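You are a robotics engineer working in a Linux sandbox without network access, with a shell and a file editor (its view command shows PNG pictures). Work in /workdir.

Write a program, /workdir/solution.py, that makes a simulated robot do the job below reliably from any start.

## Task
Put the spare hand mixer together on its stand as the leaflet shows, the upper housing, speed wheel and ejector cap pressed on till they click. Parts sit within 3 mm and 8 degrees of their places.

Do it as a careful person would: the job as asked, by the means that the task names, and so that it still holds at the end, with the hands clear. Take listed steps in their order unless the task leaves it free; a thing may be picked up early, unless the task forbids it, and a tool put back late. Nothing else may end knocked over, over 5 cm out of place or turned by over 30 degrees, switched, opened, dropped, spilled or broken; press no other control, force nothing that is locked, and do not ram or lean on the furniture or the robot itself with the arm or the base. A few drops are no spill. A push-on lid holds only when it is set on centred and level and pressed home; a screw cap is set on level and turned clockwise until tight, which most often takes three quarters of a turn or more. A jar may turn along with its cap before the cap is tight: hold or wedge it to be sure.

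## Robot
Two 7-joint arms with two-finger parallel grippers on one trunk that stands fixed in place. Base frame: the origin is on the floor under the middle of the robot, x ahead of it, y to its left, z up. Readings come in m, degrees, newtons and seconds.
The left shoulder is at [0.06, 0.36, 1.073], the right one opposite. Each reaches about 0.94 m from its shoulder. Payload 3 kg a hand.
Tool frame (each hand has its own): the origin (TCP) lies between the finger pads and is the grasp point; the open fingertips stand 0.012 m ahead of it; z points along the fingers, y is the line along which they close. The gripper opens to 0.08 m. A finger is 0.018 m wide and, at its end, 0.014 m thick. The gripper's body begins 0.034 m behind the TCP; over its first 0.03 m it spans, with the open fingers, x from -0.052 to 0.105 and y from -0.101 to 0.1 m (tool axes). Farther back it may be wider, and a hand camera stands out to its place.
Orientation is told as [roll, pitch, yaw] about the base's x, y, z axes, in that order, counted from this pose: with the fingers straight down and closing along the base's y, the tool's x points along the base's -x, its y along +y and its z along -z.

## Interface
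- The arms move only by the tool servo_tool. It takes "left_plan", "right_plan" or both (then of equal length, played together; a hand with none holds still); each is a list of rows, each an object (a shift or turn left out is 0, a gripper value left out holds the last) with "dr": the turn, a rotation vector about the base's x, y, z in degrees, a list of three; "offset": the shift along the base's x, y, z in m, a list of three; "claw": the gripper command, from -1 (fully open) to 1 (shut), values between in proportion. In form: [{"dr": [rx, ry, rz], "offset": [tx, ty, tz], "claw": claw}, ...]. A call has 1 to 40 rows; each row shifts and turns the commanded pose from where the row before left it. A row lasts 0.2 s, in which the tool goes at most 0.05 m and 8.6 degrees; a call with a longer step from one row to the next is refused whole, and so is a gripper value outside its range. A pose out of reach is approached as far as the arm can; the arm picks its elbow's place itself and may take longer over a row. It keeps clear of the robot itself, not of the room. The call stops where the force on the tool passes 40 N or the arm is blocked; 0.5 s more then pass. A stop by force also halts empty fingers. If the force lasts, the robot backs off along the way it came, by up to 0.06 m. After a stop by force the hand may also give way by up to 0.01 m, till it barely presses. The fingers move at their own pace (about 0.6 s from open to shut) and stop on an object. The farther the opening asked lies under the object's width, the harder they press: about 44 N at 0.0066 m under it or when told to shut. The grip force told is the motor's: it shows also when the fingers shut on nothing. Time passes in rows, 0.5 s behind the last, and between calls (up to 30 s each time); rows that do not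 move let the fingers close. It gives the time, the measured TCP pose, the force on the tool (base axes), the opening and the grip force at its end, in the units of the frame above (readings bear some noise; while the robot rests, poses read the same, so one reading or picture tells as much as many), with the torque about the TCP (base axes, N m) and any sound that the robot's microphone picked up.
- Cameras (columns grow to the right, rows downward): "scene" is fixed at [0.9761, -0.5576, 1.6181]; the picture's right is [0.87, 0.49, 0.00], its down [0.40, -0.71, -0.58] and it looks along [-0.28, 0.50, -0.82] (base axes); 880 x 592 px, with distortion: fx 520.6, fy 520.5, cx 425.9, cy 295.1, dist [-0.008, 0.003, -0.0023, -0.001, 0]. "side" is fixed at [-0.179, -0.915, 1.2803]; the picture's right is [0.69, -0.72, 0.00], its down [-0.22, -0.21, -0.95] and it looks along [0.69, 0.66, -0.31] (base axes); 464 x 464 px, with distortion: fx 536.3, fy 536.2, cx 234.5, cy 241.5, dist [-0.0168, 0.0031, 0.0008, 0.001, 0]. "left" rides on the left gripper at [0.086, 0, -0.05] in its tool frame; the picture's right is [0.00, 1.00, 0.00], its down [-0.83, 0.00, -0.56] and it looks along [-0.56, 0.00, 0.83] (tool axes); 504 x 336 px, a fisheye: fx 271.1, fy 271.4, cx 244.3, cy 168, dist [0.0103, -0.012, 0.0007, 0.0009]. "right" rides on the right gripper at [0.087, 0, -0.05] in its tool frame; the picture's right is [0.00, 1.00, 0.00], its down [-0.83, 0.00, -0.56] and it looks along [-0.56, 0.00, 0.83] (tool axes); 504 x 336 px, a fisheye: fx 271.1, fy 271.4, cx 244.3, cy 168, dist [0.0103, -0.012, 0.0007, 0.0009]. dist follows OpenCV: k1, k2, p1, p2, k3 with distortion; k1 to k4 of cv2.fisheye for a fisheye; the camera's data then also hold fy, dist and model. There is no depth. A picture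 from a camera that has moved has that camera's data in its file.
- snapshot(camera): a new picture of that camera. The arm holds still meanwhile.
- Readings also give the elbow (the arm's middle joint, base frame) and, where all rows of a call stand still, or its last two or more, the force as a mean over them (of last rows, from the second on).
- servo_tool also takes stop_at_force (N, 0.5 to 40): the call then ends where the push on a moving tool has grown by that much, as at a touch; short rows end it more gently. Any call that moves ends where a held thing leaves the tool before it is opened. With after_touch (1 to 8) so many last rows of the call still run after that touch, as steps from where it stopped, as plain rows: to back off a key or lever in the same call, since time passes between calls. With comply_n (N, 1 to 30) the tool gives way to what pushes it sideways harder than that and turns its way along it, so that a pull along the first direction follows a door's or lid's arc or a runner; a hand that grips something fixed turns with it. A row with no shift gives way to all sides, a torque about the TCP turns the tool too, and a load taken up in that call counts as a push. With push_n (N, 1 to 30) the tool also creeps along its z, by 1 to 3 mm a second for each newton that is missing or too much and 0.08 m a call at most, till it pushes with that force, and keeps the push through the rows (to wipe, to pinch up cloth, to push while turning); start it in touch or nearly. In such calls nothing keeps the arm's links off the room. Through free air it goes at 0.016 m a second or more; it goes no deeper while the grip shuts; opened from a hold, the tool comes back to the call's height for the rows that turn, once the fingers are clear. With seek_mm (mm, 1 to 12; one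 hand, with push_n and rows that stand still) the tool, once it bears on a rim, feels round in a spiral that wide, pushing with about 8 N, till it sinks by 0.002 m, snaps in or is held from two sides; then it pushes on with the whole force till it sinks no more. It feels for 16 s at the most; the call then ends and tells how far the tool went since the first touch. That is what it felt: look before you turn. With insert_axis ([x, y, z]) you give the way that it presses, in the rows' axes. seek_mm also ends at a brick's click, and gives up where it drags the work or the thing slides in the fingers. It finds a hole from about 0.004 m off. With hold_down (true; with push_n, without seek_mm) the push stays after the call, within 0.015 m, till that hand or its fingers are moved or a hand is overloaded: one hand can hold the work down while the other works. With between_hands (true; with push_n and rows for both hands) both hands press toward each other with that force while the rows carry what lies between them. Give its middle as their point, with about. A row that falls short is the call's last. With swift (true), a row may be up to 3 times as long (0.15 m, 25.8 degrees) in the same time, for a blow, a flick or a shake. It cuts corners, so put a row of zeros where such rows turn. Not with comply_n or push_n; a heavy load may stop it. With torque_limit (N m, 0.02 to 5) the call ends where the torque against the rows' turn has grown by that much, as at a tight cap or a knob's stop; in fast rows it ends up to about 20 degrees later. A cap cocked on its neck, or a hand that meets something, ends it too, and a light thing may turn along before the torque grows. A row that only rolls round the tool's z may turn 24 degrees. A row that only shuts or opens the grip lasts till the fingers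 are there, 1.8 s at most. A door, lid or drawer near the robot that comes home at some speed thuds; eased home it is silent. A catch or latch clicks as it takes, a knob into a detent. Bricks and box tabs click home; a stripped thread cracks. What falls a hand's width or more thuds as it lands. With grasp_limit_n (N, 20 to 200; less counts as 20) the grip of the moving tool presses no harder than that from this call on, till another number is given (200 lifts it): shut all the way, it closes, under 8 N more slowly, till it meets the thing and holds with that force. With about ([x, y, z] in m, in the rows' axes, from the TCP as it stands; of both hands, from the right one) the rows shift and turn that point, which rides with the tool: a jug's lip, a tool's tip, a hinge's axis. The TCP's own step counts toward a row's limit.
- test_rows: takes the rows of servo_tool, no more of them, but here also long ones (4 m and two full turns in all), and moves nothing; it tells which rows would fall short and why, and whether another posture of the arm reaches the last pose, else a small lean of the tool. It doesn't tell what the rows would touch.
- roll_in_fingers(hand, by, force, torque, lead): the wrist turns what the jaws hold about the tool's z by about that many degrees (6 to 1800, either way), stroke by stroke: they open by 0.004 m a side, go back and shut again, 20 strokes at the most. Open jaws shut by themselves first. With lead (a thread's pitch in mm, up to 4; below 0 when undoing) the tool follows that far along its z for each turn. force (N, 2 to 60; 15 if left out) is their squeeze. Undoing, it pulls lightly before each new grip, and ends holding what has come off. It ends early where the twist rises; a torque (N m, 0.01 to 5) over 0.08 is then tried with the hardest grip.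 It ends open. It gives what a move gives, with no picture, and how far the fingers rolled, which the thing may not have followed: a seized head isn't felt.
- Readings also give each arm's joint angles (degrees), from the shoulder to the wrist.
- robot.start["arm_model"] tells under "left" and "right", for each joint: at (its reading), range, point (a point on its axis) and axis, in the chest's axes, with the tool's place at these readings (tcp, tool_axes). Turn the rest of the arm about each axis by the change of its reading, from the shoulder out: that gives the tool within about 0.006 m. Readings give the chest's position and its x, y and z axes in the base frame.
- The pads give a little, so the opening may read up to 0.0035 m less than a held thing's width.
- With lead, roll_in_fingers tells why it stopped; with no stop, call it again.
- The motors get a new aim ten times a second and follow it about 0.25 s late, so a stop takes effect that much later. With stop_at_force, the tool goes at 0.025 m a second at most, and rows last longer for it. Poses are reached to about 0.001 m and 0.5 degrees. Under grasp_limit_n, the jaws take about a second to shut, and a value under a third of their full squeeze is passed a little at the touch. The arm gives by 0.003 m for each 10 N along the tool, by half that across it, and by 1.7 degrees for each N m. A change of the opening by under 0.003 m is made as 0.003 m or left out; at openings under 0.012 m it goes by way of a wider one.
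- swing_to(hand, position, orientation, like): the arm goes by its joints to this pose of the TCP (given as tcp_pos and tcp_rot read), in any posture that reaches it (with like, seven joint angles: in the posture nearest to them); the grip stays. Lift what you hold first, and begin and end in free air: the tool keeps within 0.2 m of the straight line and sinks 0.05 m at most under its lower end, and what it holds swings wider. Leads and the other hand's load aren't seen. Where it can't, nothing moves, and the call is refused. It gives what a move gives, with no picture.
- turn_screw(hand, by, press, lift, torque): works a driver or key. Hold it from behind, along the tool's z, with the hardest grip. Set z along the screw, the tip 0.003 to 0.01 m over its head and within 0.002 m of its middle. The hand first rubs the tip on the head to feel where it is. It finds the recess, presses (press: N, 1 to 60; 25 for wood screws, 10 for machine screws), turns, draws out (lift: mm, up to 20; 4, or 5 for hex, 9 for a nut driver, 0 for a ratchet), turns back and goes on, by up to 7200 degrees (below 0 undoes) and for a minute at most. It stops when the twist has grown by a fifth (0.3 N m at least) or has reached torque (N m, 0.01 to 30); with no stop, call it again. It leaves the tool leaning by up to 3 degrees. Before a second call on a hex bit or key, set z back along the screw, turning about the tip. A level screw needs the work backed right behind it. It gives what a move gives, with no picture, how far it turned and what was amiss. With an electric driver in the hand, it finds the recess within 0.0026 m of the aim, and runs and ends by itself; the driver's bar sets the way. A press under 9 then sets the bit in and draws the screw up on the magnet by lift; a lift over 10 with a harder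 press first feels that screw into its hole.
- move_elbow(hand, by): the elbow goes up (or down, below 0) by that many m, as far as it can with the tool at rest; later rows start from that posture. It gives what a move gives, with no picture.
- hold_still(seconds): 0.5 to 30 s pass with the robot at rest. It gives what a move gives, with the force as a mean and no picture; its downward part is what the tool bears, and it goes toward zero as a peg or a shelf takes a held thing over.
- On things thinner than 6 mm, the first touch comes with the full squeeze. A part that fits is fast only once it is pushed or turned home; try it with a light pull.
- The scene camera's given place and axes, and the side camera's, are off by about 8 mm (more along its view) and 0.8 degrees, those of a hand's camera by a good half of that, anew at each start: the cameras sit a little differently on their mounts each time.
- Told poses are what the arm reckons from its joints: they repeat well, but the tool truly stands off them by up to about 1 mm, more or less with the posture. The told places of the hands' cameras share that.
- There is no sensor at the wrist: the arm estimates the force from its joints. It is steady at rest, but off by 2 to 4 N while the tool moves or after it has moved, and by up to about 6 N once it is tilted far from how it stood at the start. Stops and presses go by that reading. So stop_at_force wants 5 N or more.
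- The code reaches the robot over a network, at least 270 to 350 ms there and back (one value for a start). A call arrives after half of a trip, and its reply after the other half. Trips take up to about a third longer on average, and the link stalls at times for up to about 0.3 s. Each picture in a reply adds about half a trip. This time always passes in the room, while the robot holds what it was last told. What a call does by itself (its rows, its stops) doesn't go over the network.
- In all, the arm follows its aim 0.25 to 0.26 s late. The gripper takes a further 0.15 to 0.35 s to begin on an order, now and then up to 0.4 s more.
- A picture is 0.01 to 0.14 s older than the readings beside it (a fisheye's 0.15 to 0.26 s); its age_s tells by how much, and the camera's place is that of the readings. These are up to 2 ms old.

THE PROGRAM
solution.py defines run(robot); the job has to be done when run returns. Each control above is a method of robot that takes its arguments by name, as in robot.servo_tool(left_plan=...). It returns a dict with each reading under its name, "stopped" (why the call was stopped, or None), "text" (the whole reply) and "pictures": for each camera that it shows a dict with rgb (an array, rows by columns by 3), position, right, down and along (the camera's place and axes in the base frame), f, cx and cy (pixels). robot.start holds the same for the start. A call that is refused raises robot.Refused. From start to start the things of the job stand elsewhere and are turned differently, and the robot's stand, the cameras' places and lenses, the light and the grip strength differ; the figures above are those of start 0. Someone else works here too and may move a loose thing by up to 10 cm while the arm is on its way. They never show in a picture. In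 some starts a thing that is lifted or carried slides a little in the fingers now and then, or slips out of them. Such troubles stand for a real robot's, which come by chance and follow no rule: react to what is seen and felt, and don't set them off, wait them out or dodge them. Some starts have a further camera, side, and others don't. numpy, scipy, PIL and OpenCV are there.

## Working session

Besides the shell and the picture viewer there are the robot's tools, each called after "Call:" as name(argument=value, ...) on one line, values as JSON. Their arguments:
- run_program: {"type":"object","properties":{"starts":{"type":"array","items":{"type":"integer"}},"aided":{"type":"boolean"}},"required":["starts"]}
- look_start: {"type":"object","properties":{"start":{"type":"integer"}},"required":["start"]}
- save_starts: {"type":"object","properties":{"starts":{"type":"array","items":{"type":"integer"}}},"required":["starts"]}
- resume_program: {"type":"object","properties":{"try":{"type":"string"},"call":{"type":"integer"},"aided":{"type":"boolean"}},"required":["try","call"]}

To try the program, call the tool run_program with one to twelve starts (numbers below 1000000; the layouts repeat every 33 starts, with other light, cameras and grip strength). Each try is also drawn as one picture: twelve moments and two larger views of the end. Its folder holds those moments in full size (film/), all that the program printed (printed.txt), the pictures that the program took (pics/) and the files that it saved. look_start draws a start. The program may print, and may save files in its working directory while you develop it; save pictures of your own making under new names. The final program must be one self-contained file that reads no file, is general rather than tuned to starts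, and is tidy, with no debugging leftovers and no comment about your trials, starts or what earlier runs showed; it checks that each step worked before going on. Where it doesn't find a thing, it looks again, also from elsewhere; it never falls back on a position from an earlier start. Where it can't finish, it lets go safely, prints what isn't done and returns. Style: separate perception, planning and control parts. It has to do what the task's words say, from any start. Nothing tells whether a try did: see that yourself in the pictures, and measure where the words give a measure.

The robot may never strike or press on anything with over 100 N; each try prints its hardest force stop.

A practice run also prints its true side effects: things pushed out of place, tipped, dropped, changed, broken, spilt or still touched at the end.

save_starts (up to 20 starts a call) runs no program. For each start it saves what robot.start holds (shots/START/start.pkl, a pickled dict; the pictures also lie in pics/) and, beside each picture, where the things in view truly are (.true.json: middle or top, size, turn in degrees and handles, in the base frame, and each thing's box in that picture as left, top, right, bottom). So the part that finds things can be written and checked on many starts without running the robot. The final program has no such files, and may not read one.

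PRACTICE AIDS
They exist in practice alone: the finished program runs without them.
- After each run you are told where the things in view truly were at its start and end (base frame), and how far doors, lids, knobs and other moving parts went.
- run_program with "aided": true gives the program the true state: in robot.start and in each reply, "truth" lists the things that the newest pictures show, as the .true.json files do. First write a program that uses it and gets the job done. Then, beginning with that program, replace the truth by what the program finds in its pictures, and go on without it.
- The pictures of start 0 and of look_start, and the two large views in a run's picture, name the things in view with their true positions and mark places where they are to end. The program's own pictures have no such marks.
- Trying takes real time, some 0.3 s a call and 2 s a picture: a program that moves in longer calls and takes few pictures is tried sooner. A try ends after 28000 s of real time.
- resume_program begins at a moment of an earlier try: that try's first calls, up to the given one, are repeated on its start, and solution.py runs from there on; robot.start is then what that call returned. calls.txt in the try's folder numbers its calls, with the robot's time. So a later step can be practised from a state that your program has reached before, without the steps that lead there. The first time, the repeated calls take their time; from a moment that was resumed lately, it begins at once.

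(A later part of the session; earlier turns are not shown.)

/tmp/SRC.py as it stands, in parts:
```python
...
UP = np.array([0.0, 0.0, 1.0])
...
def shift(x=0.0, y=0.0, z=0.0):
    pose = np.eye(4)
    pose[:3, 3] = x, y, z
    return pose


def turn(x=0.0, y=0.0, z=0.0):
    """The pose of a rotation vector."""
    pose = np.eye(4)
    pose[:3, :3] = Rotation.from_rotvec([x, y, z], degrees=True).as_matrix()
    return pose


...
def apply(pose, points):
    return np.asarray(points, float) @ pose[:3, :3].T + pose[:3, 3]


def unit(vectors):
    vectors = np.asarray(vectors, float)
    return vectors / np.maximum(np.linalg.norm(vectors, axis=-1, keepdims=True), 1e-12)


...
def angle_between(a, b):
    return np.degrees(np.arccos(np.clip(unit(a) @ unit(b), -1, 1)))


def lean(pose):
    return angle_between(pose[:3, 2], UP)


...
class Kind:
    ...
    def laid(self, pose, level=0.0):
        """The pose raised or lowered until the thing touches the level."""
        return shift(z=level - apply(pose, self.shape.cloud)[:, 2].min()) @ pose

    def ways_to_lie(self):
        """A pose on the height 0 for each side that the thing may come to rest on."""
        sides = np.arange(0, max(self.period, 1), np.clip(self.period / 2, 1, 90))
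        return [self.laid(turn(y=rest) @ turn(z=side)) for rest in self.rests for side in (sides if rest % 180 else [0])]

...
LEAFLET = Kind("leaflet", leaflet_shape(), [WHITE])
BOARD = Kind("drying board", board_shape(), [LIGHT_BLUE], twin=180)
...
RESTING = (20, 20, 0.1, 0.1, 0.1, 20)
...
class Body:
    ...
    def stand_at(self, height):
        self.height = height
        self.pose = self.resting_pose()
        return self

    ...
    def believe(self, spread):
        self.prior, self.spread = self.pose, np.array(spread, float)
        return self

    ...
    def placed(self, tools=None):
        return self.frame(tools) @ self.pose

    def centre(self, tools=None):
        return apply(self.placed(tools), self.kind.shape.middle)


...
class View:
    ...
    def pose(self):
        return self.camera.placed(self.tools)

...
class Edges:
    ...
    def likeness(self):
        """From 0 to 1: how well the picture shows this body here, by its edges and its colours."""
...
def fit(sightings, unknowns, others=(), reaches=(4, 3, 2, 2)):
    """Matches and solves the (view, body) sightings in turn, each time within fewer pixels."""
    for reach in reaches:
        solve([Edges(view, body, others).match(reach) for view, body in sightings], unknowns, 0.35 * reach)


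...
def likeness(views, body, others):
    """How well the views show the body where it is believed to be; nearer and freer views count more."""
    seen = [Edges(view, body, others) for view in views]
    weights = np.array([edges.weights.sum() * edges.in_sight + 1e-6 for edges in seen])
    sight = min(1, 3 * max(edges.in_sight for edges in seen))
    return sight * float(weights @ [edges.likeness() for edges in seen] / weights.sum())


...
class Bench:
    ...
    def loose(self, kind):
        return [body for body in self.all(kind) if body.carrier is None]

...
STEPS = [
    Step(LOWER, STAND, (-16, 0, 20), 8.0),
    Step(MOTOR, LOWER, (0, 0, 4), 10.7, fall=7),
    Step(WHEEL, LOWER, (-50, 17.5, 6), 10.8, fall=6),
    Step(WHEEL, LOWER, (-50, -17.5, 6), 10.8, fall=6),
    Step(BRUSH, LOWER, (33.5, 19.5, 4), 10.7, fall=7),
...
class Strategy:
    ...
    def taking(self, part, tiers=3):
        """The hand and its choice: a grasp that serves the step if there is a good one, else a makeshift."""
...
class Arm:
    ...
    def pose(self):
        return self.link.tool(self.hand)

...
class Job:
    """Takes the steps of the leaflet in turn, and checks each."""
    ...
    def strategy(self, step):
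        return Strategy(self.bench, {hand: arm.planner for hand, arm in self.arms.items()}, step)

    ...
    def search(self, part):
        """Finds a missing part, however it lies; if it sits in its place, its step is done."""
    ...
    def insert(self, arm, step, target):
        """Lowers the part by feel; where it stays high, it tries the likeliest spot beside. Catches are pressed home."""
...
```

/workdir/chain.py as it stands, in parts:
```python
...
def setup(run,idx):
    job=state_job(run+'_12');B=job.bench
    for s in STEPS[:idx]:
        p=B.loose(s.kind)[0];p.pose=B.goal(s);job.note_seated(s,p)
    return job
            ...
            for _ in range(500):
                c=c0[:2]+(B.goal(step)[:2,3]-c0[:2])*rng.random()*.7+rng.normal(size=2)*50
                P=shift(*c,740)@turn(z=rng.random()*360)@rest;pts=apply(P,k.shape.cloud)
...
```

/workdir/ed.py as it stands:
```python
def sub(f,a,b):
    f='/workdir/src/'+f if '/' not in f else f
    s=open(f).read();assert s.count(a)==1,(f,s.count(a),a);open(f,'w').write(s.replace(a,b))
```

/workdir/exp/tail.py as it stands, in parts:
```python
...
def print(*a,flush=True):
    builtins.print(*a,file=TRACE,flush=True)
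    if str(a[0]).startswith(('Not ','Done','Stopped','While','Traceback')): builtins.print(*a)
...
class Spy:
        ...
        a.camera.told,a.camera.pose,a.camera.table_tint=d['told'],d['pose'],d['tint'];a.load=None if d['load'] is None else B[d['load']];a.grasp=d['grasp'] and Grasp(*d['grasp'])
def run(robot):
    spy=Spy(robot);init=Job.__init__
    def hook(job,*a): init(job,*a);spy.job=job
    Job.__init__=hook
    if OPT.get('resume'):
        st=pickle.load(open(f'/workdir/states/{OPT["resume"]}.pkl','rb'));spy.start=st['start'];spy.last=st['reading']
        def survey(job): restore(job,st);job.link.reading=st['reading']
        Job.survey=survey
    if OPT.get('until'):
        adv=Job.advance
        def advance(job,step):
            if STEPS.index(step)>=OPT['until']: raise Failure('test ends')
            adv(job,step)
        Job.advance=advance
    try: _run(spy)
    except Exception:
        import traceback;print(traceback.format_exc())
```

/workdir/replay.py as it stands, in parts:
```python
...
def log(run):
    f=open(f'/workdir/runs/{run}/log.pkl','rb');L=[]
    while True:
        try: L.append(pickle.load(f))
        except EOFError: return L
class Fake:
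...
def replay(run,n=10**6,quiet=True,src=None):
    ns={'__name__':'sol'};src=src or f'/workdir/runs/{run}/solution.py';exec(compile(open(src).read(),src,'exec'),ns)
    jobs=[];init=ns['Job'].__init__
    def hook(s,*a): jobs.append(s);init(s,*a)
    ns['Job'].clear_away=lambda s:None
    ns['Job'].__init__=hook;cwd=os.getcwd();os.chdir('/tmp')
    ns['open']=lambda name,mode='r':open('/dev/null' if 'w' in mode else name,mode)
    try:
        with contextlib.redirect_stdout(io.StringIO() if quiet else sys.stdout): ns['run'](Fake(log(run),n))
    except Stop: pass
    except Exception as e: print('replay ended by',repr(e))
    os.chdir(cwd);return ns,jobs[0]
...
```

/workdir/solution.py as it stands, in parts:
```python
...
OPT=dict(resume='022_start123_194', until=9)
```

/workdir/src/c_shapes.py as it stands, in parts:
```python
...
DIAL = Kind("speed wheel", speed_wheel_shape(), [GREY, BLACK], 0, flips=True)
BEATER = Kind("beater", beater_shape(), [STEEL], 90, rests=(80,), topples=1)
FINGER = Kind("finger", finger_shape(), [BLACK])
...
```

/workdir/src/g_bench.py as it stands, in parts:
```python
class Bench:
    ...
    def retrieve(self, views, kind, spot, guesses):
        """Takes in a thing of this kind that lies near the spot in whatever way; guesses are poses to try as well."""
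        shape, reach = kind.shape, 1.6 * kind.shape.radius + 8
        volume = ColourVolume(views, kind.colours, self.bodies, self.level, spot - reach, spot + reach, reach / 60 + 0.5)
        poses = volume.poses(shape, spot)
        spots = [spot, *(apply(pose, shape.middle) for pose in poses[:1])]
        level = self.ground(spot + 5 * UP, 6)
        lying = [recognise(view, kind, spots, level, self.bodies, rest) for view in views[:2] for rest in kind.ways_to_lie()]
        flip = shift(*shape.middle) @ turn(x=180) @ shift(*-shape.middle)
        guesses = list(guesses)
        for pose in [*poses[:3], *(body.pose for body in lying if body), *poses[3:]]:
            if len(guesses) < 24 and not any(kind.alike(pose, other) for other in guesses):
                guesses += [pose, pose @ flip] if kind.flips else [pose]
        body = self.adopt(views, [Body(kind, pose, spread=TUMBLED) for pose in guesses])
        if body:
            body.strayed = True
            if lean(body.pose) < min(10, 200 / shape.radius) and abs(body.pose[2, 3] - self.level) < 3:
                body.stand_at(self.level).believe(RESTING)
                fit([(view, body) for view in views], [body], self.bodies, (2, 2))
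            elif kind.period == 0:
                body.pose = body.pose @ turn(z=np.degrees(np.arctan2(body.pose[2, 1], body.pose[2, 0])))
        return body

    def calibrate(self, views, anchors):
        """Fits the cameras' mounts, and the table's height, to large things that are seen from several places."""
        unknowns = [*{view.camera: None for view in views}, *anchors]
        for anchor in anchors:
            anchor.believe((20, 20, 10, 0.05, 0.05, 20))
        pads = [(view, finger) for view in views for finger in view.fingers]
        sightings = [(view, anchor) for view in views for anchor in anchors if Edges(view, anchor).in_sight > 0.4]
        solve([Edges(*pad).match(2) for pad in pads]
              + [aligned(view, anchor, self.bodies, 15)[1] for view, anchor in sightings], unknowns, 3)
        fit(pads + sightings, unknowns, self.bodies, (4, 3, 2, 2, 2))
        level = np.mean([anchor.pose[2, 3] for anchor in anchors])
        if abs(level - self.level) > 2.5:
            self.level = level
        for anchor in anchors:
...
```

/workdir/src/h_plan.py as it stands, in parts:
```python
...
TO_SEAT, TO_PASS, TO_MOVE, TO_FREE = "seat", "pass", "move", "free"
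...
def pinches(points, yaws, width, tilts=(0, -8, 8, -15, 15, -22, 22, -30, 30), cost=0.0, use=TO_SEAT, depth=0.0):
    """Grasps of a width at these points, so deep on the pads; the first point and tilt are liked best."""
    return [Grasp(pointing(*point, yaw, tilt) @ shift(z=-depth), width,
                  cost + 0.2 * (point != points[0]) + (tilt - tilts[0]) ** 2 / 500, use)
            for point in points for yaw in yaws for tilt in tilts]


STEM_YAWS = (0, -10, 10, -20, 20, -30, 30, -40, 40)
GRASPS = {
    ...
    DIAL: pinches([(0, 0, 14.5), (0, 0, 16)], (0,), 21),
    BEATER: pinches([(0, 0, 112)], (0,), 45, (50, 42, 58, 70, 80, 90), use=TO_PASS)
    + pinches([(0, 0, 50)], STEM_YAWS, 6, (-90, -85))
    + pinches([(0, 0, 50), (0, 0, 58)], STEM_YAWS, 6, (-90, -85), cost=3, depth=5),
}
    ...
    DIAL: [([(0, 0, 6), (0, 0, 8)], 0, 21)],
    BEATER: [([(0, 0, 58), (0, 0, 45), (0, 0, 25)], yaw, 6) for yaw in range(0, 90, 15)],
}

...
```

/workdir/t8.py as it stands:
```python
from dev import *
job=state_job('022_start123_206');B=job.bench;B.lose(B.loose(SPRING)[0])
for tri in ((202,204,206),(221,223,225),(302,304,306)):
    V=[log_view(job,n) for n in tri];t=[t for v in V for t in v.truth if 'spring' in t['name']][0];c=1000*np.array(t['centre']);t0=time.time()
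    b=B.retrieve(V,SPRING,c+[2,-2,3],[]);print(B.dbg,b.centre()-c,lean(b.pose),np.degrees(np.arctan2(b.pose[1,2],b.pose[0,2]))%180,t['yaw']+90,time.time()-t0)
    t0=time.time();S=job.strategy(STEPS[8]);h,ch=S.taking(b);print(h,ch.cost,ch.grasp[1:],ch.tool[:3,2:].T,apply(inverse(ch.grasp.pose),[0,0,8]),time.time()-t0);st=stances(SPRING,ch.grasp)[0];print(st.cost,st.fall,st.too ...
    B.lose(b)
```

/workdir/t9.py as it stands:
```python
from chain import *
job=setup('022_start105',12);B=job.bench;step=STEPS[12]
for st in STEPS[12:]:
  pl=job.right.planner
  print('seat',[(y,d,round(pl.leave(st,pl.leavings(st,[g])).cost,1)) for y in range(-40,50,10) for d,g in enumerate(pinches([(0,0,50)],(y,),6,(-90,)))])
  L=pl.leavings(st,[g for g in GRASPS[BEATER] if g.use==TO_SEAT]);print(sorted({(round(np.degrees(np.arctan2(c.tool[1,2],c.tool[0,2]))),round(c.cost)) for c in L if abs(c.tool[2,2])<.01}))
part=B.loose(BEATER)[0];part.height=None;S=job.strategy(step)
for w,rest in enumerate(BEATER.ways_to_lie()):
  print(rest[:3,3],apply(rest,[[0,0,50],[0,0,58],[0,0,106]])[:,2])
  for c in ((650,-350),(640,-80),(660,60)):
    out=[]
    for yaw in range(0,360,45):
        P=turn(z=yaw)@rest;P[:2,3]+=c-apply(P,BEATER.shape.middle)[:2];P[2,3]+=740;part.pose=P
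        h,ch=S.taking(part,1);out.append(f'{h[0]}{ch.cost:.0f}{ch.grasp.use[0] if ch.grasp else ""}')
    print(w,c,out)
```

```bash
cd /workdir && cat > /tmp/g.py <<'E'
import pickle,glob,json,sys
sys.path.insert(0,'/workdir');import replay
seen={}
for f in sorted(glob.glob('/workdir/runs/*/log.pkl')):
    r=f.split('/')[-2]
    if r[:3] not in('019','020','011','010','012','013'): continue
    for i,(n,k,R) in enumerate(replay.log(r)):
        for t in R.get('truth') or []:
            if t.get('tilt',0)>25:
                seen.setdefault((r,t['name'],tuple(t['centre']),t['tilt'],t['yaw']),[]).append(i)
for k,v in seen.items():
    if len(v)>1: print(k,v[0],v[-1],len(v))
E
python /tmp/g.py | head -40; cat r1.py | head -30; wc -l r2.py
```

```text
('019_start0', 'brush holder', (0.66, 0.041, 0.929), 88, 0.0) 21 26 6
('019_start0', 'speed switch', (0.66, 0.037, 0.928), 79, 91.0) 41 46 6
('019_start0', 'ejector yoke', (0.66, 0.018, 0.933), 80, 179.0) 62 67 4
('019_start0', 'ejector yoke', (0.66, 0.018, 0.932), 80, 179.0) 63 65 2
('019_start0', 'ejector cap', (0.66, 0.027, 0.929), 80, 176.0) 83 88 5
('019_start0', 'speed wheel', (0.659, 0.03, 0.929), 80, -176.0) 101 105 5
('019_start0', 'ejector spring', (0.66, 0.012, 0.929), 88, 2.0) 118 124 7
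('020_start2', 'worm wheel', (0.777, -0.018, 0.781), 48, -104.0) 59 87 28
('020_start2', 'worm wheel', (0.777, -0.017, 0.781), 48, -102.0) 89 90 2
('020_start2', 'worm wheel', (0.775, -0.016, 0.781), 47, -99.0) 92 99 8
('020_start2', 'worm wheel', (0.776, -0.016, 0.782), 46, -99.0) 101 102 2
('020_start2', 'worm wheel', (0.776, -0.016, 0.781), 47, -99.0) 103 110 8
('020_start2', 'worm wheel', (0.775, -0.016, 0.781), 47, -100.0) 111 114 4
('020_start2', 'worm wheel', (0.774, -0.016, 0.781), 47, -100.0) 115 119 4
('020_start2', 'worm wheel', (0.774, -0.017, 0.781), 47, -100.0) 120 124 5
('020_start2', 'worm wheel', (0.774, -0.018, 0.781), 47, -100.0) 125 126 2
('020_start2', 'worm wheel', (0.774, -0.017, 0.781), 47, -101.0) 127 162 36
('020_start2', 'worm wheel', (0.773, -0.017, 0.781), 47, -98.0) 163 174 9
('020_start2', 'worm wheel', (0.773, -0.017, 0.781), 47, -97.0) 171 173 3
('020_start2', 'worm wheel', (0.772, -0.018, 0.781), 47, -98.0) 175 176 2
('020_start2', 'worm wheel', (0.773, -0.019, 0.781), 47, -97.0) 179 184 4
('020_start2', 'worm wheel', (0.773, -0.019, 0.781), 47, -96.0) 180 181 2
('020_start2', 'worm wheel', (0.772, -0.018, 0.781), 47, -97.0) 185 195 7
('020_start2', 'worm wheel', (0.772, -0.019, 0.781), 47, -96.0) 191 193 3
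('020_start2', 'worm wheel', (0.773, -0.018, 0.781), 47, -97.0) 196 197 2
('020_start2', 'worm wheel', (0.773, -0.018, 0.781), 47, -98.0) 198 200 3
('020_start2', 'worm wheel', (0.772, -0.019, 0.781), 47, -98.0) 201 204 4
('020_start2', 'worm wheel', (0.771, -0.018, 0.781), 47, -96.0) 205 247 2
('020_start2', 'worm wheel', (0.771, -0.019, 0.781), 47, -97.0) 206 246 41
('020_start2', 'worm wheel', (0.77, -0.018, 0.781), 47, -96.0) 248 259 12
('020_start2', 'worm wheel', (0.77, -0.018, 0.781), 47, -97.0) 260 271 8
('020_start2', 'worm wheel', (0.77, -0.018, 0.781), 47, -98.0) 264 266 3
('020_start2', 'worm wheel', (0.77, -0.018, 0.781), 47, -99.0) 273 281 9
('020_start2', 'worm wheel', (0.77, -0.019, 0.781), 47, -99.0) 282 287 6
('020_start2', 'worm wheel', (0.771, -0.019, 0.781), 47, -99.0) 288 296 9
('020_start2', 'worm wheel', (0.771, -0.019, 0.781), 47, -100.0) 297 338 38
('020_start2', 'worm wheel', (0.772, -0.019, 0.781), 47, -100.0) 334 336 3
('020_start2', 'worm wheel', (0.772, -0.018, 0.781), 47, -102.0) 340 349 6
('020_start2', 'worm wheel', (0.772, -0.019, 0.781), 47, -102.0) 342 357 7
('020_start2', 'worm wheel', (0.771, -0.019, 0.781), 47, -102.0) 351 353 3
from dev import *
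import collections
R=collections.defaultdict(list)
for s in range(int(sys.argv[1]),33,4):
    T=tbs(truth(s))
    for h,kinds in(('right',(STAND,UPPER,MOTOR,YOKE,BRUSH,BRUSH,SWITCH,CAP,DIAL,LEAFLET)),('left',(BOARD,LOWER,WHEEL,WHEEL))):
        v=start_view(s,h);found=[]
        for k in kinds:
            t=time.time();l,b=recognise(v,k,740+8*(k is WHEEL),found);vis=[round(float(Edges(v,x,T).in_sight),2) for x in T if x.kind is k]
            if b and l>.25: found.append(b)
            R[k.name].append(f"{s}:{l:.2f}"+(f" {perr(b,T).round(0)}" if b and not np.abs(perr(b,T)).max()<4 else '')+(f" vis{vis}" if vis and min(vis)<.8 else '')+(f" t{time.time()-t:.0f}" if time.time()-t>3 else ''))
for k in R: print(k,' | '.join(R[k]))
18 r2.py
```

```bash
cd /workdir && export OMP_NUM_THREADS=1 OPENBLAS_NUM_THREADS=1; cat > /tmp/e.py <<'E'
import sys;sys.path.insert(0,'/workdir')
from ed import sub
sub('c_shapes.py','rests=(80,)','rests=(82,)')
sub('h_plan.py','''use=TO_PASS)
    + pinches([(0, 0, 50)], STEM_YAWS''','''use=TO_PASS)
    + pinches([(0, 0, 108)], (45,), 33, (70, 58, 80, 90), cost=6, use=TO_PASS, depth=13)
    + pinches([(0, 0, 50)], STEM_YAWS''')
sub('h_plan.py','STEM_YAWS = (0, -10, 10, -20, 20, -30, 30, -40, 40)','STEM_YAWS = (0, -10, 10, -20, 20)')
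sub('h_plan.py','''    BEATER: [([(0, 0, 58), (0, 0, 45), (0, 0, 25)], yaw, 6) for yaw in range(0, 90, 15)],
''','''    BEATER: [*(([(0, 0, 60), (0, 0, 42)], yaw, 6) for yaw in range(0, 90, 15)), ([(0, 0, 106)], 0, 45.6),
             *(([(side, side, 106)], 45, 33) for side in (-10.6, 10.6))],
''')
E
python /tmp/e.py; sed -i 's/c=c0\[:2\]+(B.goal(step)\[:2,3\]-c0\[:2\])/c=c0[:2]+((B.goal(step)[:2,3] if k is not BEATER else [690,40])-c0[:2])/; s/\*rng.random()\*.7+/*rng.random()*(1.3 if k is BEATER else .7)+/' chain.py; python t9.py | tail -4;  (timeout 400 python chain.py 12 5 1 > /tmp/c1 2>&1 & timeout 400 python chain.py 1,9 2 > /tmp/c2 2>&1; wait); cat /tmp/c1 /tmp/c2 | cut -c1-200
```

```text
[0.   0.   2.76] [ 9.72 10.84 17.52]
1 (650, -350) ['linf', 'linf', 'linf', 'linf', 'linf', 'linf', 'linf', 'linf']
1 (640, -80) ['l8p', 'linf', 'linf', 'l8p', 'l6p', 'l6p', 'linf', 'linf']
1 (660, 60) ['l10p', 'l7p', 'linf', 'l11p', 'l6p', 'l6p', 'linf', 'l6p']
beater lean82 w0 [662. -67.] => 1 l:move46 t2 >lean82 f0.0 6s l:pass0 t-32
beater lean82 w0 [733. 188.] => 0 l:pass0 t-24
beater lean82 w0 [859.  42.] => None NOGRASP 4s
beater lean82 w0 [761. 109.] => 0 l:pass0 t-24
beater lean82 w0 [782. 208.] => 0 l:pass2 t-12
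beater lean82 w1 [669.  73.] => 0 l:pass8 t-24
beater lean82 w1 [682.  -6.] => 0 l:pass6 t-12
beater lean82 w1 [615.  35.] => 1 l:move47 t14 >lean82 f0.0 3s l:pass6 t-12
beater lean82 w1 [827.  80.] => None NOGRASP 2s
beater lean82 w1 [826. 324.] => 1 l:move48 t22 >lean82 f0.0 7s l:pass6 t-12
motor lean90 w1 [606. -61.] => 1 l:move29 t-34 >lean13 f0.0 1s r:seat4 t0
motor lean90 w1 [ 628. -151.] => 1 r:move28 t50 >lean0 f0.0 2s r:seat4 t0
motor lean90 w2 [ 645. -108.] => 1 r:move42 t18 >lean20 f4.6 2s r:seat12 t-22
motor lean90 w2 [ 618. -128.] => 1 l:move35 t26 >lean20 f0.0 1s r:seat4 t0
motor lean90 w3 [677. -17.] => 1 l:move31 t42 >lean0 f0.0 3s r:seat4 t0
motor lean90 w3 [ 653. -124.] => 1 r:move28 t-50 >lean7 f0.0 1s r:seat4 t-0
motor lean90 w4 [618. -28.] => 1 r:move33 t-42 >lean20 f0.0 1s r:seat5 t-0
motor lean90 w4 [ 704. -114.] => 1 l:move33 t42 >lean13 f1.2 2s r:seat4 t-0
motor lean180 w5 [ 647. -161.] => 2 l:move52 t28 >lean95 f0.0 4s r:move34 t34 >lean20 f0.0 1s r:seat4 t0
motor lean180 w5 [ 671. -150.] => 2 l:move52 t36 >lean90 f0.0 4s r:move33 t26 >lean20 f0.0 1s r:seat4 t-0
upper housing lean100 w1 [ 853. -431.] => 1 r:move67 t12 >lean88 f0.0 1s r:seat0 t0
upper housing lean100 w1 [ 871. -272.] => None NOGRASP 1s
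upper housing lean100 w2 [ 822. -404.] => 1 r:move67 t-12 >lean88 f0.0 1s r:seat0 t-0
upper housing lean100 w2 [ 765. -368.] => 1 r:move67 t-12 >lean88 f0.0 1s r:seat3 t0
```

```bash
cd /workdir && export OMP_NUM_THREADS=1 OPENBLAS_NUM_THREADS=1; cat > t9.py <<'E'
from chain import *
import collections
job=setup(sys.argv[1],12);B=job.bench;step=STEPS[12]
print([(b.kind.name,b.centre().round()) for b in B.bodies if b.kind in(LEAFLET,BOARD,BEATER)])
part=B.loose(BEATER)[0];part.height=None;S=job.strategy(step);rest=BEATER.ways_to_lie()[1]
for c in ((830,80),(780,90),(870,60),(900,130),(690,-100),(850,-150)):
    out=[]
    for yaw in range(0,360,45):
        P=turn(z=yaw)@rest;P[:2,3]+=c-apply(P,BEATER.shape.middle)[:2];P[2,3]+=740;part.pose=P
        if KDTree(np.concatenate([apply(b.placed(),b.kind.shape.cloud) for b in B.bodies if b is not part])).query(apply(P,BEATER.shape.cloud))[0].min()<3: out.append('--');continue
        h,ch=S.taking(part);out.append(f'{h[0]}{ch.cost:.0f}{ch.grasp.use[0] if ch.grasp else ""}')
    print(c,out,flush=True)
E
(python t9.py 022_start105 > /tmp/c1 & python t9.py 022_start107 >/tmp/c2; wait); cat /tmp/c1 /tmp/c2
```

```text
[('drying board', array([859., 216., 757.])), ('leaflet', array([1023.,  -89.,  869.])), ('beater', array([895., 200., 819.])), ('beater', array([909., 279., 819.]))]
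(830, 80) ['l51m', '--', '--', '--', 'l63m', '--', '--', '--']
(780, 90) ['l60m', '--', '--', 'l46m', 'r54m', '--', '--', 'l50m']
(870, 60) ['linf', '--', '--', '--', 'l75f', '--', '--', '--']
(900, 130) ['--', '--', '--', '--', '--', '--', '--', '--']
(690, -100) ['--', '--', '--', '--', '--', '--', '--', '--']
(850, -150) ['--', '--', 'linf', '--', '--', '--', 'linf', '--']
[('drying board', array([801., 204., 757.])), ('leaflet', array([1062.,  -63.,  869.])), ('beater', array([840., 273., 819.])), ('beater', array([838., 193., 819.]))]
(830, 80) ['--', '--', '--', '--', '--', '--', '--', '--']
(780, 90) ['--', '--', '--', '--', '--', '--', '--', '--']
(870, 60) ['linf', '--', '--', '--', 'linf', '--', 'linf', '--']
(900, 130) ['--', '--', 'linf', '--', '--', '--', 'linf', '--']
(690, -100) ['--', '--', '--', '--', '--', '--', 'linf', '--']
(850, -150) ['--', '--', 'linf', '--', '--', '--', 'linf', '--']
```

```bash
cd /workdir && for d in runs/022*; do echo $d $(stat -c %y $d/solution.py | cut -c12-19) $(stat -c %y $d/trace.txt | cut -c12-19); done; free -m | head -2; cat > /tmp/m.py <<'E'
import sys,resource;sys.path.insert(0,'/workdir');import replay,time
t=time.process_time();L=replay.log('022_start102');print(resource.getrusage(0).ru_maxrss/1e3);del L
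replay.replay('022_start102',125);print(resource.getrusage(0).ru_maxrss/1e3,time.process_time()-t)
E
OMP_NUM_THREADS=1 OPENBLAS_NUM_THREADS=1 python /tmp/m.py
```

```text
runs/022_start102 18:47:13 19:02:45
runs/022_start105 18:47:13 19:09:44
runs/022_start107 18:46:08 19:10:17
runs/022_start112 18:46:09 19:08:45
runs/022_start122 18:46:11 19:09:48
runs/022_start123 18:46:09 19:08:44
               total        used        free      shared  buff/cache   available
Mem:            3984         358        3111          13         743        3626
73.856
333.472 35.658736522
```

```bash
cd /workdir && export OMP_NUM_THREADS=1 OPENBLAS_NUM_THREADS=1; cat > /tmp/e.py <<'E'
import sys;sys.path.insert(0,'/workdir')
from ed import sub
sub('g_bench.py','''            body.strayed = True
            if lean(body.pose) < min(10, 200 / shape.radius) and abs(body.pose[2, 3] - self.level) < 3:
                body.stand_at(self.level).believe(RESTING)
                fit([(view, body) for view in views], [body], self.bodies, (2, 2))
            elif kind.period == 0:
                body.pose = body.pose @ turn(z=np.degrees(np.arctan2(body.pose[2, 1], body.pose[2, 0])))
        return body
''','''            body.strayed = True
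            if kind.period == 0:
                body.pose = body.pose @ turn(z=np.degrees(np.arctan2(body.pose[2, 1], body.pose[2, 0])))
            self.lay_flat(views, body, level)
        return body

    def lay_flat(self, views, body, level):
        """Puts a thing that nearly rests on the level in one of its ways exactly so, if the views agree."""
        kind, found, centre = body.kind, body.pose, body.centre()
        ups = [(rest @ spin)[2, :3] for rest in kind.ways_to_lie() for spin in kind.spins]
        up = found[:3, :3] @ max(ups, key=lambda up: up @ found[2, :3])
        angle = angle_between(up, UP)
        flat = kind.laid(shift(*centre) @ turn(*unit(np.cross(up, UP)) * angle) @ shift(*-centre) @ found, level)
        if angle < min(18, 300 / kind.shape.radius) and abs(apply(flat, kind.shape.middle)[2] - centre[2]) < 3:
            before, body.pose = likeness(views, body, self.bodies), flat
            fit([(view, body) for view in views], [body.believe(RESTING)], self.bodies, (3, 2, 2))
            if likeness(views, body, self.bodies) < before - 0.08:
                body.pose = found
            elif lean(body.pose) < 1:
                body.stand_at(level)
''')
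sub('/workdir/exp/tail.py','''def run(robot):
    spy=Spy(robot);init''','''def run(robot):
    import os,re
    m=re.search(r'start(\\d+)',os.getcwd());OPT.update(OPT.get('plans',{}).get(int(m[1]) if m else getattr(robot,'number',None),{}))
    if OPT.get('skip'):
        Job.steps_left=lambda job:[s for i,s in enumerate(STEPS) if s not in job.seated and i not in OPT['skip']]
    spy=Spy(robot);init''')
sub('/workdir/replay.py','''ns['run'](Fake(log(run),n))''','''f=Fake(log(run),n);f.number=int(run.split('start')[1]);ns['run'](f)''')
E
python /tmp/e.py; python t8.py; sed -n '/def drop/,/TEST DROP/p' exp/tail.py | head -3
```

```text
[(0.62, 94), (0.58, 93), (0.43, 3), (0.43, 15), (0.42, 3)] [ 0.39 -1.03  0.54] 89.99725079624362 109.20249934464968 107.0 4.148528337478638
left 39.385700025706385 (13, 4.945600000000001, 'move', 15.0) [[ -0.18   0.53  -0.83]
 [740.17 179.75 757.05]] [-4.01  0.    9.98] 0.6004667282104492
5.134624720426828 0.5268171050525325 [ 0.53  0.   -0.85] 23.99999999999999
[(0.62, 88), (0.61, 92), (0.46, 103), (0.45, 72), (0.44, 165)] [ 0.37 -1.14  0.51] 89.9977662086731 101.95647319294368 102.0 4.143327236175537
left 37.38993898696013 (13, 4.945600000000001, 'move', 15.0) [[ -0.12   0.55  -0.83]
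 [739.86 178.56 757.03]] [-4.01  0.    9.98] 0.651989221572876
5.134624720426828 0.5268171050525325 [ 0.53  0.   -0.85] 23.99999999999999
[(0.64, 92), (0.61, 89), (0.44, 2), (0.44, 159), (0.44, 12)] [ 0.8  -0.16  0.52] 89.99892073594471 91.41312749217361 90.0 3.9188039302825928
left 35.434199696516735 (13, 4.945600000000001, 'move', 15.0) [[ -0.02   0.67  -0.74]
 [739.9  171.02 757.04]] [-4.27  0.   10.31] 0.6963136196136475
3.1932375508187 0.8076521576666267 [ 0.53  0.   -0.85] 15.999999999999995
    def drop(s,k):
        if not OPT.get('drop') or not s.job: return
        if s.plan is None:
```

```bash
cd /workdir && python - <<'E'
from ed import sub
sub('/workdir/exp/tail.py',"""    if OPT.get('skip'):
""","""    if OPT.get('only'): OPT['skip']=[i for i in range(14) if i not in OPT['only']]
    Job.ROUNDS=OPT.get('rounds',Job.ROUNDS)
    if OPT.get('skip'):
""")
E
./mk "rounds=6, plans={200:dict(only=[12,13],drop=[12,13]),201:dict(only=[12,13],drop=[12,13]),202:dict(only=[0,9,12],drop=[0,12]),203:dict(only=[0,1,4,5],drop=[1,4,5]),204:dict(only=[0,2,3,7],drop=[2,3,7]),205:dict(only=[0,4,6],drop=[4,6]),206:dict(only=[0,9,10,11],drop=[9,10,11]),207:dict(only=[0,9,10,11],drop=[10,11]),208:dict(only=[0,2,3,7,8],drop=[3,8])}"
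```

```text
(no output)
```

Call:
run_program(starts=[200,201,202,203,204,205,206,207,208], aided=true)

```text
start 200: the program ran to its end; ended at 987 s after 316 calls; force stops 0; side effects: none; picture: runs/024_start200/film.png
truly, at the start (base frame, m): lower mixer housing middle [0.674, 0.229, 0.757], turned -78.0 degrees; worm wheel middle [0.8, 0.24, 0.77], turned -82.0 degrees; brush holder middle [0.602, -0.298, 0.758], turned -77.0 degrees; spare beater middle [0.87, 0.296, 0.819], turned -82.0 degrees; worm wheel middle [0.808, 0.181, 0.77], turned -82.0 degrees; brush holder middle [0.723, -0.364, 0.758], turned -95.0 degrees; spare beater middle [0.881, 0.216, 0.819], turned -82.0 degrees; mixer motor middle [0.659, -0.005, 0.758], turned -99.0 degrees; speed switch middle [0.631, -0.476, 0.759], turned -75.0 degrees; ejector yoke middle [0.657, -0.288, 0.752], turned -111.0 degrees; ejector spring middle [0.792, 0.294, 0.756], turned -82.0 degrees; upper mixer housing middle [0.838, -0.422, 0.791], turned -90.0 degrees; speed wheel middle [0.776, -0.29, 0.747], turned -118.0 degrees; ejector cap middle [0.706, -0.438, 0.749], turned -92.0 degrees; mixer stand middle [0.764, -0.106, 0.763], turned -90.0 degrees
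truly, at the end (base frame, m): lower mixer housing middle [0.674, 0.229, 0.757], turned -78.0 degrees; worm wheel middle [0.8, 0.24, 0.77], turned -82.0 degrees; brush holder middle [0.602, -0.298, 0.758], turned -77.0 degrees; spare beater middle [0.623, -0.156, 0.753], turned 5.0 degrees; worm wheel middle [0.808, 0.181, 0.77], turned -82.0 degrees; brush holder middle [0.723, -0.364, 0.758], turned -95.0 degrees; spare beater middle [0.881, 0.216, 0.819], turned -82.0 degrees; mixer motor middle [0.659, -0.005, 0.758], turned -99.0 degrees; speed switch middle [0.631, -0.476, 0.759], turned -75.0 degrees; ejector yoke middle [0.657, -0.288, 0.752], turned -111.0 degrees; ejector spring middle [0.792, 0.294, 0.756], turned -82.0 degrees; upper mixer housing middle [0.838, -0.426, 0.791], turned -90.0 degrees; speed wheel middle [0.776, -0.29, 0.747], turned -118.0 degrees; ejector cap middle [0.706, -0.438, 0.749], turned -92.0 degrees
Stopped: the beater could not be put in place.
Not done: beater, beater.

start 201: the program ran to its end; ended at 605 s after 158 calls; force stops 0; side effects: none; picture: runs/024_start201/film.png
truly, at the start (base frame, m): lower mixer housing middle [0.617, 0.131, 0.757], turned -96.0 degrees; worm wheel middle [0.775, 0.224, 0.77], turned -79.0 degrees; brush holder middle [0.69, -0.262, 0.758], turned -72.0 degrees; spare beater middle [0.842, 0.283, 0.819], turned -79.0 degrees; worm wheel middle [0.787, 0.165, 0.77], turned -79.0 degrees; brush holder middle [0.657, -0.278, 0.758], turned -58.0 degrees; spare beater middle [0.858, 0.204, 0.819], turned -79.0 degrees; mixer motor middle [0.63, -0.129, 0.758], turned -72.0 degrees; speed switch middle [0.599, -0.354, 0.759], turned -55.0 degrees; ejector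 yoke middle [0.603, -0.229, 0.752], turned -106.0 degrees; ejector spring middle [0.765, 0.278, 0.756], turned -79.0 degrees; upper mixer housing middle [0.865, -0.358, 0.791], turned -92.0 degrees; speed wheel middle [0.709, -0.343, 0.747], turned -75.0 degrees; ejector cap middle [0.774, -0.42, 0.749], turned -62.0 degrees; drying board middle [0.819, 0.207, 0.756], turned -79.0 degrees; mixer stand middle [0.764, -0.106, 0.763], turned -90.0 degrees
truly, at the end (base frame, m): lower mixer housing middle [0.617, 0.131, 0.757], turned -96.0 degrees; worm wheel middle [0.775, 0.224, 0.77], turned -79.0 degrees; brush holder middle [0.69, -0.262, 0.758], turned -72.0 degrees; spare beater middle [0.892, 0.193, 0.756], turned 51.0 degrees; worm wheel middle [0.787, 0.165, 0.77], turned -79.0 degrees; brush holder middle [0.657, -0.278, 0.758], turned -58.0 degrees; spare beater middle [0.645, -0.506, 0.753], turned -52.0 degrees; mixer motor middle [0.63, -0.129, 0.758], turned -72.0 degrees; speed switch middle [0.599, -0.354, 0.759], turned -55.0 degrees; ejector yoke middle [0.603, -0.229, 0.752], turned -106.0 degrees; ejector spring middle [0.765, 0.278, 0.756], turned -79.0 degrees; upper mixer housing middle [0.865, -0.358, 0.791], turned -92.0 degrees; speed wheel middle [0.709, -0.343, 0.747], turned -75.0 degrees; ejector cap middle [0.774, -0.42, 0.749], turned -62.0 degrees
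Stopped: the beater could not be put in place.
Not done: beater, beater.

start 202: the program ran to its end; ended at 617 s after 140 calls; force stops 0; side effects: none; picture: runs/024_start202/film.png
truly, at the start (base frame, m): lower mixer housing middle [0.632, 0.156, 0.757], turned -80.0 degrees; worm wheel middle [0.811, 0.272, 0.77], turned -92.0 degrees; brush holder middle [0.623, -0.286, 0.758], turned -74.0 degrees; spare beater middle [0.89, 0.315, 0.819], turned -92.0 degrees; worm wheel middle [0.809, 0.212, 0.77], turned -92.0 degrees; brush holder middle [0.731, -0.355, 0.758], turned -102.0 degrees; spare beater middle [0.887, 0.235, 0.819], turned -92.0 degrees; mixer motor middle [0.597, -0.038, 0.758], turned -100.0 degrees; speed switch middle [0.685, -0.453, 0.759], turned -123.0 degrees; ejector yoke middle [0.628, -0.146, 0.752], turned -91.0 degrees; ejector spring middle [0.813, 0.327, 0.756], turned -92.0 degrees; upper mixer housing middle [0.819, -0.409, 0.791], turned -74.0 degrees; speed wheel middle [0.599, -0.216, 0.747], turned -125.0 degrees; ejector cap middle [0.719, -0.404, 0.749], turned -106.0 degrees; mixer stand middle [0.764, -0.106, 0.763], turned -90.0 degrees; drying board middle [0.85, 0.246, 0.756], turned -92.0 degrees
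truly, at the end (base frame, m): lower mixer housing middle [0.631, 0.156, 0.757], turned -80.0 degrees; worm wheel middle [0.811, 0.272, 0.77], turned -92.0 degrees; brush holder middle [0.623, -0.286, 0.758], turned -74.0 degrees; spare beater middle [0.89, 0.315, 0.819], turned -92.0 degrees; worm wheel middle [0.809, 0.212, 0.77], turned -92.0 degrees; brush holder middle [0.731, -0.355, 0.758], turned -102.0 degrees; spare beater middle [0.887, 0.235, 0.819], turned -92.0 degrees; mixer motor middle [0.597, -0.038, 0.758], turned -100.0 degrees; speed switch middle [0.685, -0.453, 0.759], turned -123.0 degrees; ejector yoke middle [0.628, -0.146, 0.752], turned -91.0 degrees; ejector spring middle [0.813, 0.327, 0.756], turned -92.0 degrees; upper mixer housing middle [0.819, -0.409, 0.791], turned -74.0 degrees; speed wheel middle [0.599, -0.216, 0.747], turned -125.0 degrees; ejector cap middle [0.719, -0.404, 0.749], turned -106.0 degrees
Stopped: the lower housing is not to be found.
Not done: lower housing, upper housing, beater.

start 203: the program ran to its end; ended at 475 s after 110 calls; force stops 0; side effects: none; picture: runs/024_start203/film.png
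truly, at the start (base frame, m): lower mixer housing middle [0.614, 0.129, 0.757], turned -93.0 degrees; worm wheel middle [0.785, 0.236, 0.77], turned -70.0 degrees; brush holder middle [0.639, -0.291, 0.758], turned -56.0 degrees; spare beater middle [0.842, 0.305, 0.819], turned -70.0 degrees; worm wheel middle [0.806, 0.18, 0.77], turned -70.0 degrees; brush holder middle [0.586, -0.283, 0.758], turned -122.0 degrees; spare beater middle [0.87, 0.23, 0.819], turned -70.0 degrees; mixer motor middle [0.61, -0.119, 0.758], turned -94.0 degrees; speed switch middle [0.662, -0.435, 0.759], turned -89.0 degrees; ejector yoke middle [0.61, -0.237, 0.752], turned -75.0 degrees; ejector spring middle [0.766, 0.288, 0.756], turned -70.0 degrees; upper mixer housing middle [0.884, -0.341, 0.791], turned -85.0 degrees; speed wheel middle [0.666, -0.182, 0.747], turned -54.0 degrees; ejector cap middle [0.749, -0.38, 0.749], turned -55.0 degrees; drying board middle [0.831, 0.226, 0.756], turned -70.0 degrees; mixer stand middle [0.764, -0.106, 0.763], turned -90.0 degrees
truly, at the end (base frame, m): lower mixer housing middle [0.765, -0.09, 0.777], turned -90.0 degrees; worm wheel middle [0.785, 0.236, 0.77], turned -70.0 degrees; brush holder middle [0.639, -0.291, 0.758], turned -56.0 degrees; spare beater middle [0.842, 0.305, 0.819], turned -70.0 degrees; worm wheel middle [0.806, 0.18, 0.77], turned -70.0 degrees; brush holder middle [0.586, -0.283, 0.758], turned -122.0 degrees; spare beater middle [0.87, 0.23, 0.819], turned -70.0 degrees; mixer motor middle [0.771, -0.087, 0.791], turned -91.0 degrees; speed switch middle [0.662, -0.435, 0.759], turned -89.0 degrees; ejector yoke middle [0.61, -0.237, 0.752], turned -75.0 degrees; ejector spring middle [0.766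, 0.288, 0.756], turned -70.0 degrees; upper mixer housing middle [0.884, -0.341, 0.791], turned -85.0 degrees; speed wheel middle [0.666, -0.182, 0.747], turned -54.0 degrees; ejector cap middle [0.749, -0.38, 0.749], turned -55.0 degrees
Stopped: the motor is not to be found.
Not done: motor, brush holder, brush holder.

start 204: the program ran to its end; ended at 541 s after 164 calls; force stops 0; side effects: none; picture: runs/024_start204/film.png
truly, at the start (base frame, m): lower mixer housing middle [0.648, 0.217, 0.757], turned -73.0 degrees; worm wheel middle [0.823, 0.248, 0.77], turned -100.0 degrees; brush holder middle [0.633, -0.258, 0.758], turned -104.0 degrees; spare beater middle [0.907, 0.28, 0.819], turned -100.0 degrees; worm wheel middle [0.813, 0.189, 0.77], turned -100.0 degrees; brush holder middle [0.62, -0.29, 0.758], turned -124.0 degrees; spare beater middle [0.893, 0.201, 0.819], turned -100.0 degrees; mixer motor middle [0.65, -0.067, 0.758], turned -78.0 degrees; speed switch middle [0.718, -0.434, 0.759], turned -74.0 degrees; ejector yoke middle [0.628, -0.175, 0.752], turned -69.0 degrees; ejector spring middle [0.832, 0.302, 0.756], turned -100.0 degrees; upper mixer housing middle [0.811, -0.386, 0.791], turned -87.0 degrees; speed wheel middle [0.661, -0.323, 0.747], turned -109.0 degrees; ejector cap middle [0.73, -0.332, 0.749], turned -120.0 degrees; mixer stand middle [0.764, -0.106, 0.763], turned -90.0 degrees
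truly, at the end (base frame, m): lower mixer housing middle [0.764, -0.09, 0.777], turned -90.0 degrees; worm wheel middle [0.746, -0.041, 0.788], turned -57.0 degrees; brush holder middle [0.633, -0.258, 0.758], turned -104.0 degrees; spare beater middle [0.907, 0.279, 0.819], turned -100.0 degrees; worm wheel middle [0.782, -0.04, 0.788], turned 52.0 degrees; brush holder middle [0.62, -0.29, 0.758], turned -124.0 degrees; spare beater middle [0.893, 0.2, 0.819], turned -100.0 degrees; mixer motor middle [0.65, -0.067, 0.758], turned -78.0 degrees; speed switch middle [0.718, -0.434, 0.759], turned -74.0 degrees; ejector yoke middle [0.763, -0.041, 0.81], turned -90.0 degrees; ejector spring middle [0.832, 0.303, 0.756], turned -100.0 degrees; upper mixer housing middle [0.811, -0.386, 0.791], turned -87.0 degrees; speed wheel middle [0.661, -0.323, 0.747], turned -109.0 degrees; ejector cap middle [0.73, -0.332, 0.749], turned -120.0 degrees
Done: the mixer is assembled.

start 205: the program ran to its end; ended at 610 s after 142 calls; force stops 0; side effects: none; picture: runs/024_start205/film.png
truly, at the start (base frame, m): lower mixer housing middle [0.658, 0.183, 0.757], turned -82.0 degrees; worm wheel middle [0.78, 0.223, 0.77], turned -99.0 degrees; brush holder middle [0.687, -0.356, 0.758], turned -67.0 degrees; spare beater middle [0.863, 0.255, 0.819], turned -99.0 degrees; worm wheel middle [0.77, 0.164, 0.77], turned -99.0 degrees; brush holder middle [0.604, -0.336, 0.758], turned -88.0 degrees; spare beater middle [0.85, 0.176, 0.819], turned -99.0 degrees; mixer motor middle [0.62, -0.019, 0.758], turned -110.0 degrees; speed switch middle [0.585, -0.389, 0.759], turned -86.0 degrees; ejector yoke middle [0.6, -0.145, 0.752], turned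 -102.0 degrees; ejector spring middle [0.789, 0.277, 0.756], turned -99.0 degrees; upper mixer housing middle [0.84, -0.422, 0.791], turned -89.0 degrees; speed wheel middle [0.668, -0.256, 0.747], turned -109.0 degrees; ejector cap middle [0.832, -0.295, 0.749], turned -113.0 degrees; drying board middle [0.815, 0.192, 0.756], turned -99.0 degrees; mixer stand middle [0.764, -0.106, 0.763], turned -90.0 degrees
truly, at the end (base frame, m): lower mixer housing middle [0.764, -0.091, 0.777], turned -90.0 degrees; worm wheel middle [0.78, 0.223, 0.77], turned -99.0 degrees; brush holder middle [0.784, -0.124, 0.782], turned -90.0 degrees; spare beater middle [0.863, 0.255, 0.819], turned -99.0 degrees; worm wheel middle [0.77, 0.164, 0.77], turned -99.0 degrees; brush holder middle [0.604, -0.336, 0.758], turned -88.0 degrees; spare beater middle [0.85, 0.176, 0.819], turned -99.0 degrees; mixer motor middle [0.62, -0.019, 0.758], turned -110.0 degrees; speed switch middle [0.761, -0.146, 0.782], turned 90.0 degrees; ejector yoke middle [0.6, -0.145, 0.752], turned -102.0 degrees; ejector spring middle [0.789, 0.277, 0.756], turned -99.0 degrees; upper mixer housing middle [0.84, -0.422, 0.791], turned -89.0 degrees; speed wheel middle [0.668, -0.256, 0.747], turned -109.0 degrees; ejector cap middle [0.832, -0.295, 0.749], turned -113.0 degrees
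Stopped: the speed switch could not be put in place.
Not done: speed switch.

start 206: the program ran to its end; ended at 1127 s after 453 calls; force stops 0; side effects: none; picture: runs/024_start206/film.png
truly, at the start (base frame, m): lower mixer housing middle [0.657, 0.186, 0.757], turned -94.0 degrees; worm wheel middle [0.76, 0.231, 0.77], turned -92.0 degrees; brush holder middle [0.669, -0.315, 0.758], turned -124.0 degrees; spare beater middle [0.839, 0.273, 0.819], turned -92.0 degrees; worm wheel middle [0.758, 0.171, 0.77], turned -92.0 degrees; brush holder middle [0.6, -0.396, 0.758], turned -64.0 degrees; spare beater middle [0.836, 0.193, 0.819], turned -92.0 degrees; mixer motor middle [0.628, -0.109, 0.758], turned -96.0 degrees; speed switch middle [0.639, -0.481, 0.759], turned -114.0 degrees; ejector yoke middle [0.646, -0.231, 0.752], turned -122.0 degrees; ejector spring middle [0.762, 0.286, 0.756], turned -92.0 degrees; upper mixer housing middle [0.881, -0.367, 0.791], turned -104.0 degrees; speed wheel middle [0.72, -0.327, 0.747], turned -59.0 degrees; ejector cap middle [0.789, -0.269, 0.749], turned -67.0 degrees; mixer stand middle [0.764, -0.106, 0.763], turned -90.0 degrees; drying board middle [0.799, 0.205, 0.756], turned -92.0 degrees
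truly, at the end (base frame, m): 
Stopped: the speed wheel could not be put in place.
Not done: speed wheel.

start 207: the program ran to its end; ended at 1070 s after 437 calls; force stops 0; side effects: none; picture: runs/024_start207/film.png
truly, at the start (base frame, m): lower mixer housing middle [0.641, 0.209, 0.757], turned -90.0 degrees; worm wheel middle [0.779, 0.197, 0.77], turned -100.0 degrees; brush holder middle [0.678, -0.25, 0.758], turned -101.0 degrees; spare beater middle [0.863, 0.228, 0.819], turned -100.0 degrees; worm wheel middle [0.768, 0.138, 0.77], turned -100.0 degrees; brush holder middle [0.595, -0.341, 0.758], turned -78.0 degrees; spare beater middle [0.849, 0.149, 0.819], turned -100.0 degrees; mixer motor middle [0.62, -0.014, 0.758], turned -90.0 degrees; speed switch middle [0.647, -0.453, 0.759], turned -102.0 degrees; ejector yoke middle [0.656, -0.122, 0.752], turned -114.0 degrees; ejector spring middle [0.788, 0.251, 0.756], turned -100.0 degrees; upper mixer housing middle [0.849, -0.414, 0.791], turned -64.0 degrees; speed wheel middle [0.625, -0.22, 0.747], turned -79.0 degrees; ejector cap middle [0.671, -0.376, 0.749], turned -89.0 degrees; drying board middle [0.814, 0.165, 0.756], turned -100.0 degrees; mixer stand middle [0.764, -0.106, 0.763], turned -90.0 degrees
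truly, at the end (base frame, m): lower mixer housing middle [0.765, -0.09, 0.777], turned -90.0 degrees; worm wheel middle [0.779, 0.197, 0.77], turned -100.0 degrees; brush holder middle [0.678, -0.25, 0.758], turned -101.0 degrees; spare beater middle [0.863, 0.228, 0.819], turned -100.0 degrees; worm wheel middle [0.768, 0.138, 0.77], turned -100.0 degrees; brush holder middle [0.595, -0.341, 0.758], turned -78.0 degrees; spare beater middle [0.849, 0.149, 0.819], turned -100.0 degrees; mixer motor middle [0.62, -0.014, 0.758], turned -90.0 degrees; speed switch middle [0.647, -0.453, 0.759], turned -102.0 degrees; ejector yoke middle [0.656, -0.122, 0.752], turned -114.0 degrees; ejector spring middle [0.788, 0.251, 0.756], turned -100.0 degrees; upper mixer housing middle [0.765, -0.09, 0.84], turned -90.0 degrees; speed wheel middle [0.644, 0.145, 0.747], turned -121.0 degrees; ejector cap middle [0.765, -0.034, 0.891], turned 104.0 degrees
Stopped: the speed wheel could not be put in place.
Not done: speed wheel.

start 208: the program ran to its end; ended at 627 s after 212 calls; force stops 0; side effects: none; picture: runs/024_start208/film.png
truly, at the start (base frame, m): lower mixer housing middle [0.681, 0.209, 0.757], turned -108.0 degrees; worm wheel middle [0.807, 0.241, 0.77], turned -89.0 degrees; brush holder middle [0.677, -0.193, 0.758], turned -127.0 degrees; spare beater middle [0.883, 0.287, 0.819], turned -89.0 degrees; worm wheel middle [0.809, 0.181, 0.77], turned -89.0 degrees; brush holder middle [0.612, -0.336, 0.758], turned -85.0 degrees; spare beater middle [0.885, 0.207, 0.819], turned -89.0 degrees; mixer motor middle [0.633, -0.097, 0.758], turned -95.0 degrees; speed switch middle [0.6, -0.386, 0.759], turned -59.0 degrees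; ejector yoke middle [0.658, -0.255, 0.752], turned -102.0 degrees; ejector spring middle [0.806, 0.296, 0.756], turned -89.0 degrees; upper mixer housing middle [0.831, -0.424, 0.791], turned -69.0 degrees; speed wheel middle [0.597, -0.29, 0.747], turned -95.0 degrees; ejector cap middle [0.722, -0.416, 0.749], turned -102.0 degrees; mixer stand middle [0.764, -0.106, 0.763], turned -90.0 degrees; drying board middle [0.848, 0.217, 0.756], turned -89.0 degrees
truly, at the end (base frame, m): lower mixer housing middle [0.764, -0.089, 0.777], turned -90.0 degrees; worm wheel middle [0.746, -0.039, 0.788], turned 10.0 degrees; brush holder middle [0.677, -0.193, 0.758], turned -127.0 degrees; spare beater middle [0.884, 0.287, 0.819], turned -89.0 degrees; worm wheel middle [0.781, -0.039, 0.788], turned -61.0 degrees; brush holder middle [0.612, -0.336, 0.758], turned -85.0 degrees; spare beater middle [0.883, 0.207, 0.819], turned -89.0 degrees; mixer motor middle [0.633, -0.097, 0.758], turned -95.0 degrees; speed switch middle [0.6, -0.386, 0.759], turned -59.0 degrees; ejector yoke middle [0.763, -0.039, 0.81], turned 90.0 degrees; ejector spring middle [0.763, -0.039, 0.815], turned -65.0 degrees; upper mixer housing middle [0.831, -0.424, 0.791], turned -69.0 degrees; speed wheel middle [0.597, -0.29, 0.747], turned -95.0 degrees; ejector cap middle [0.722, -0.416, 0.749], turned -102.0 degrees
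Done: the mixer is assembled.
```

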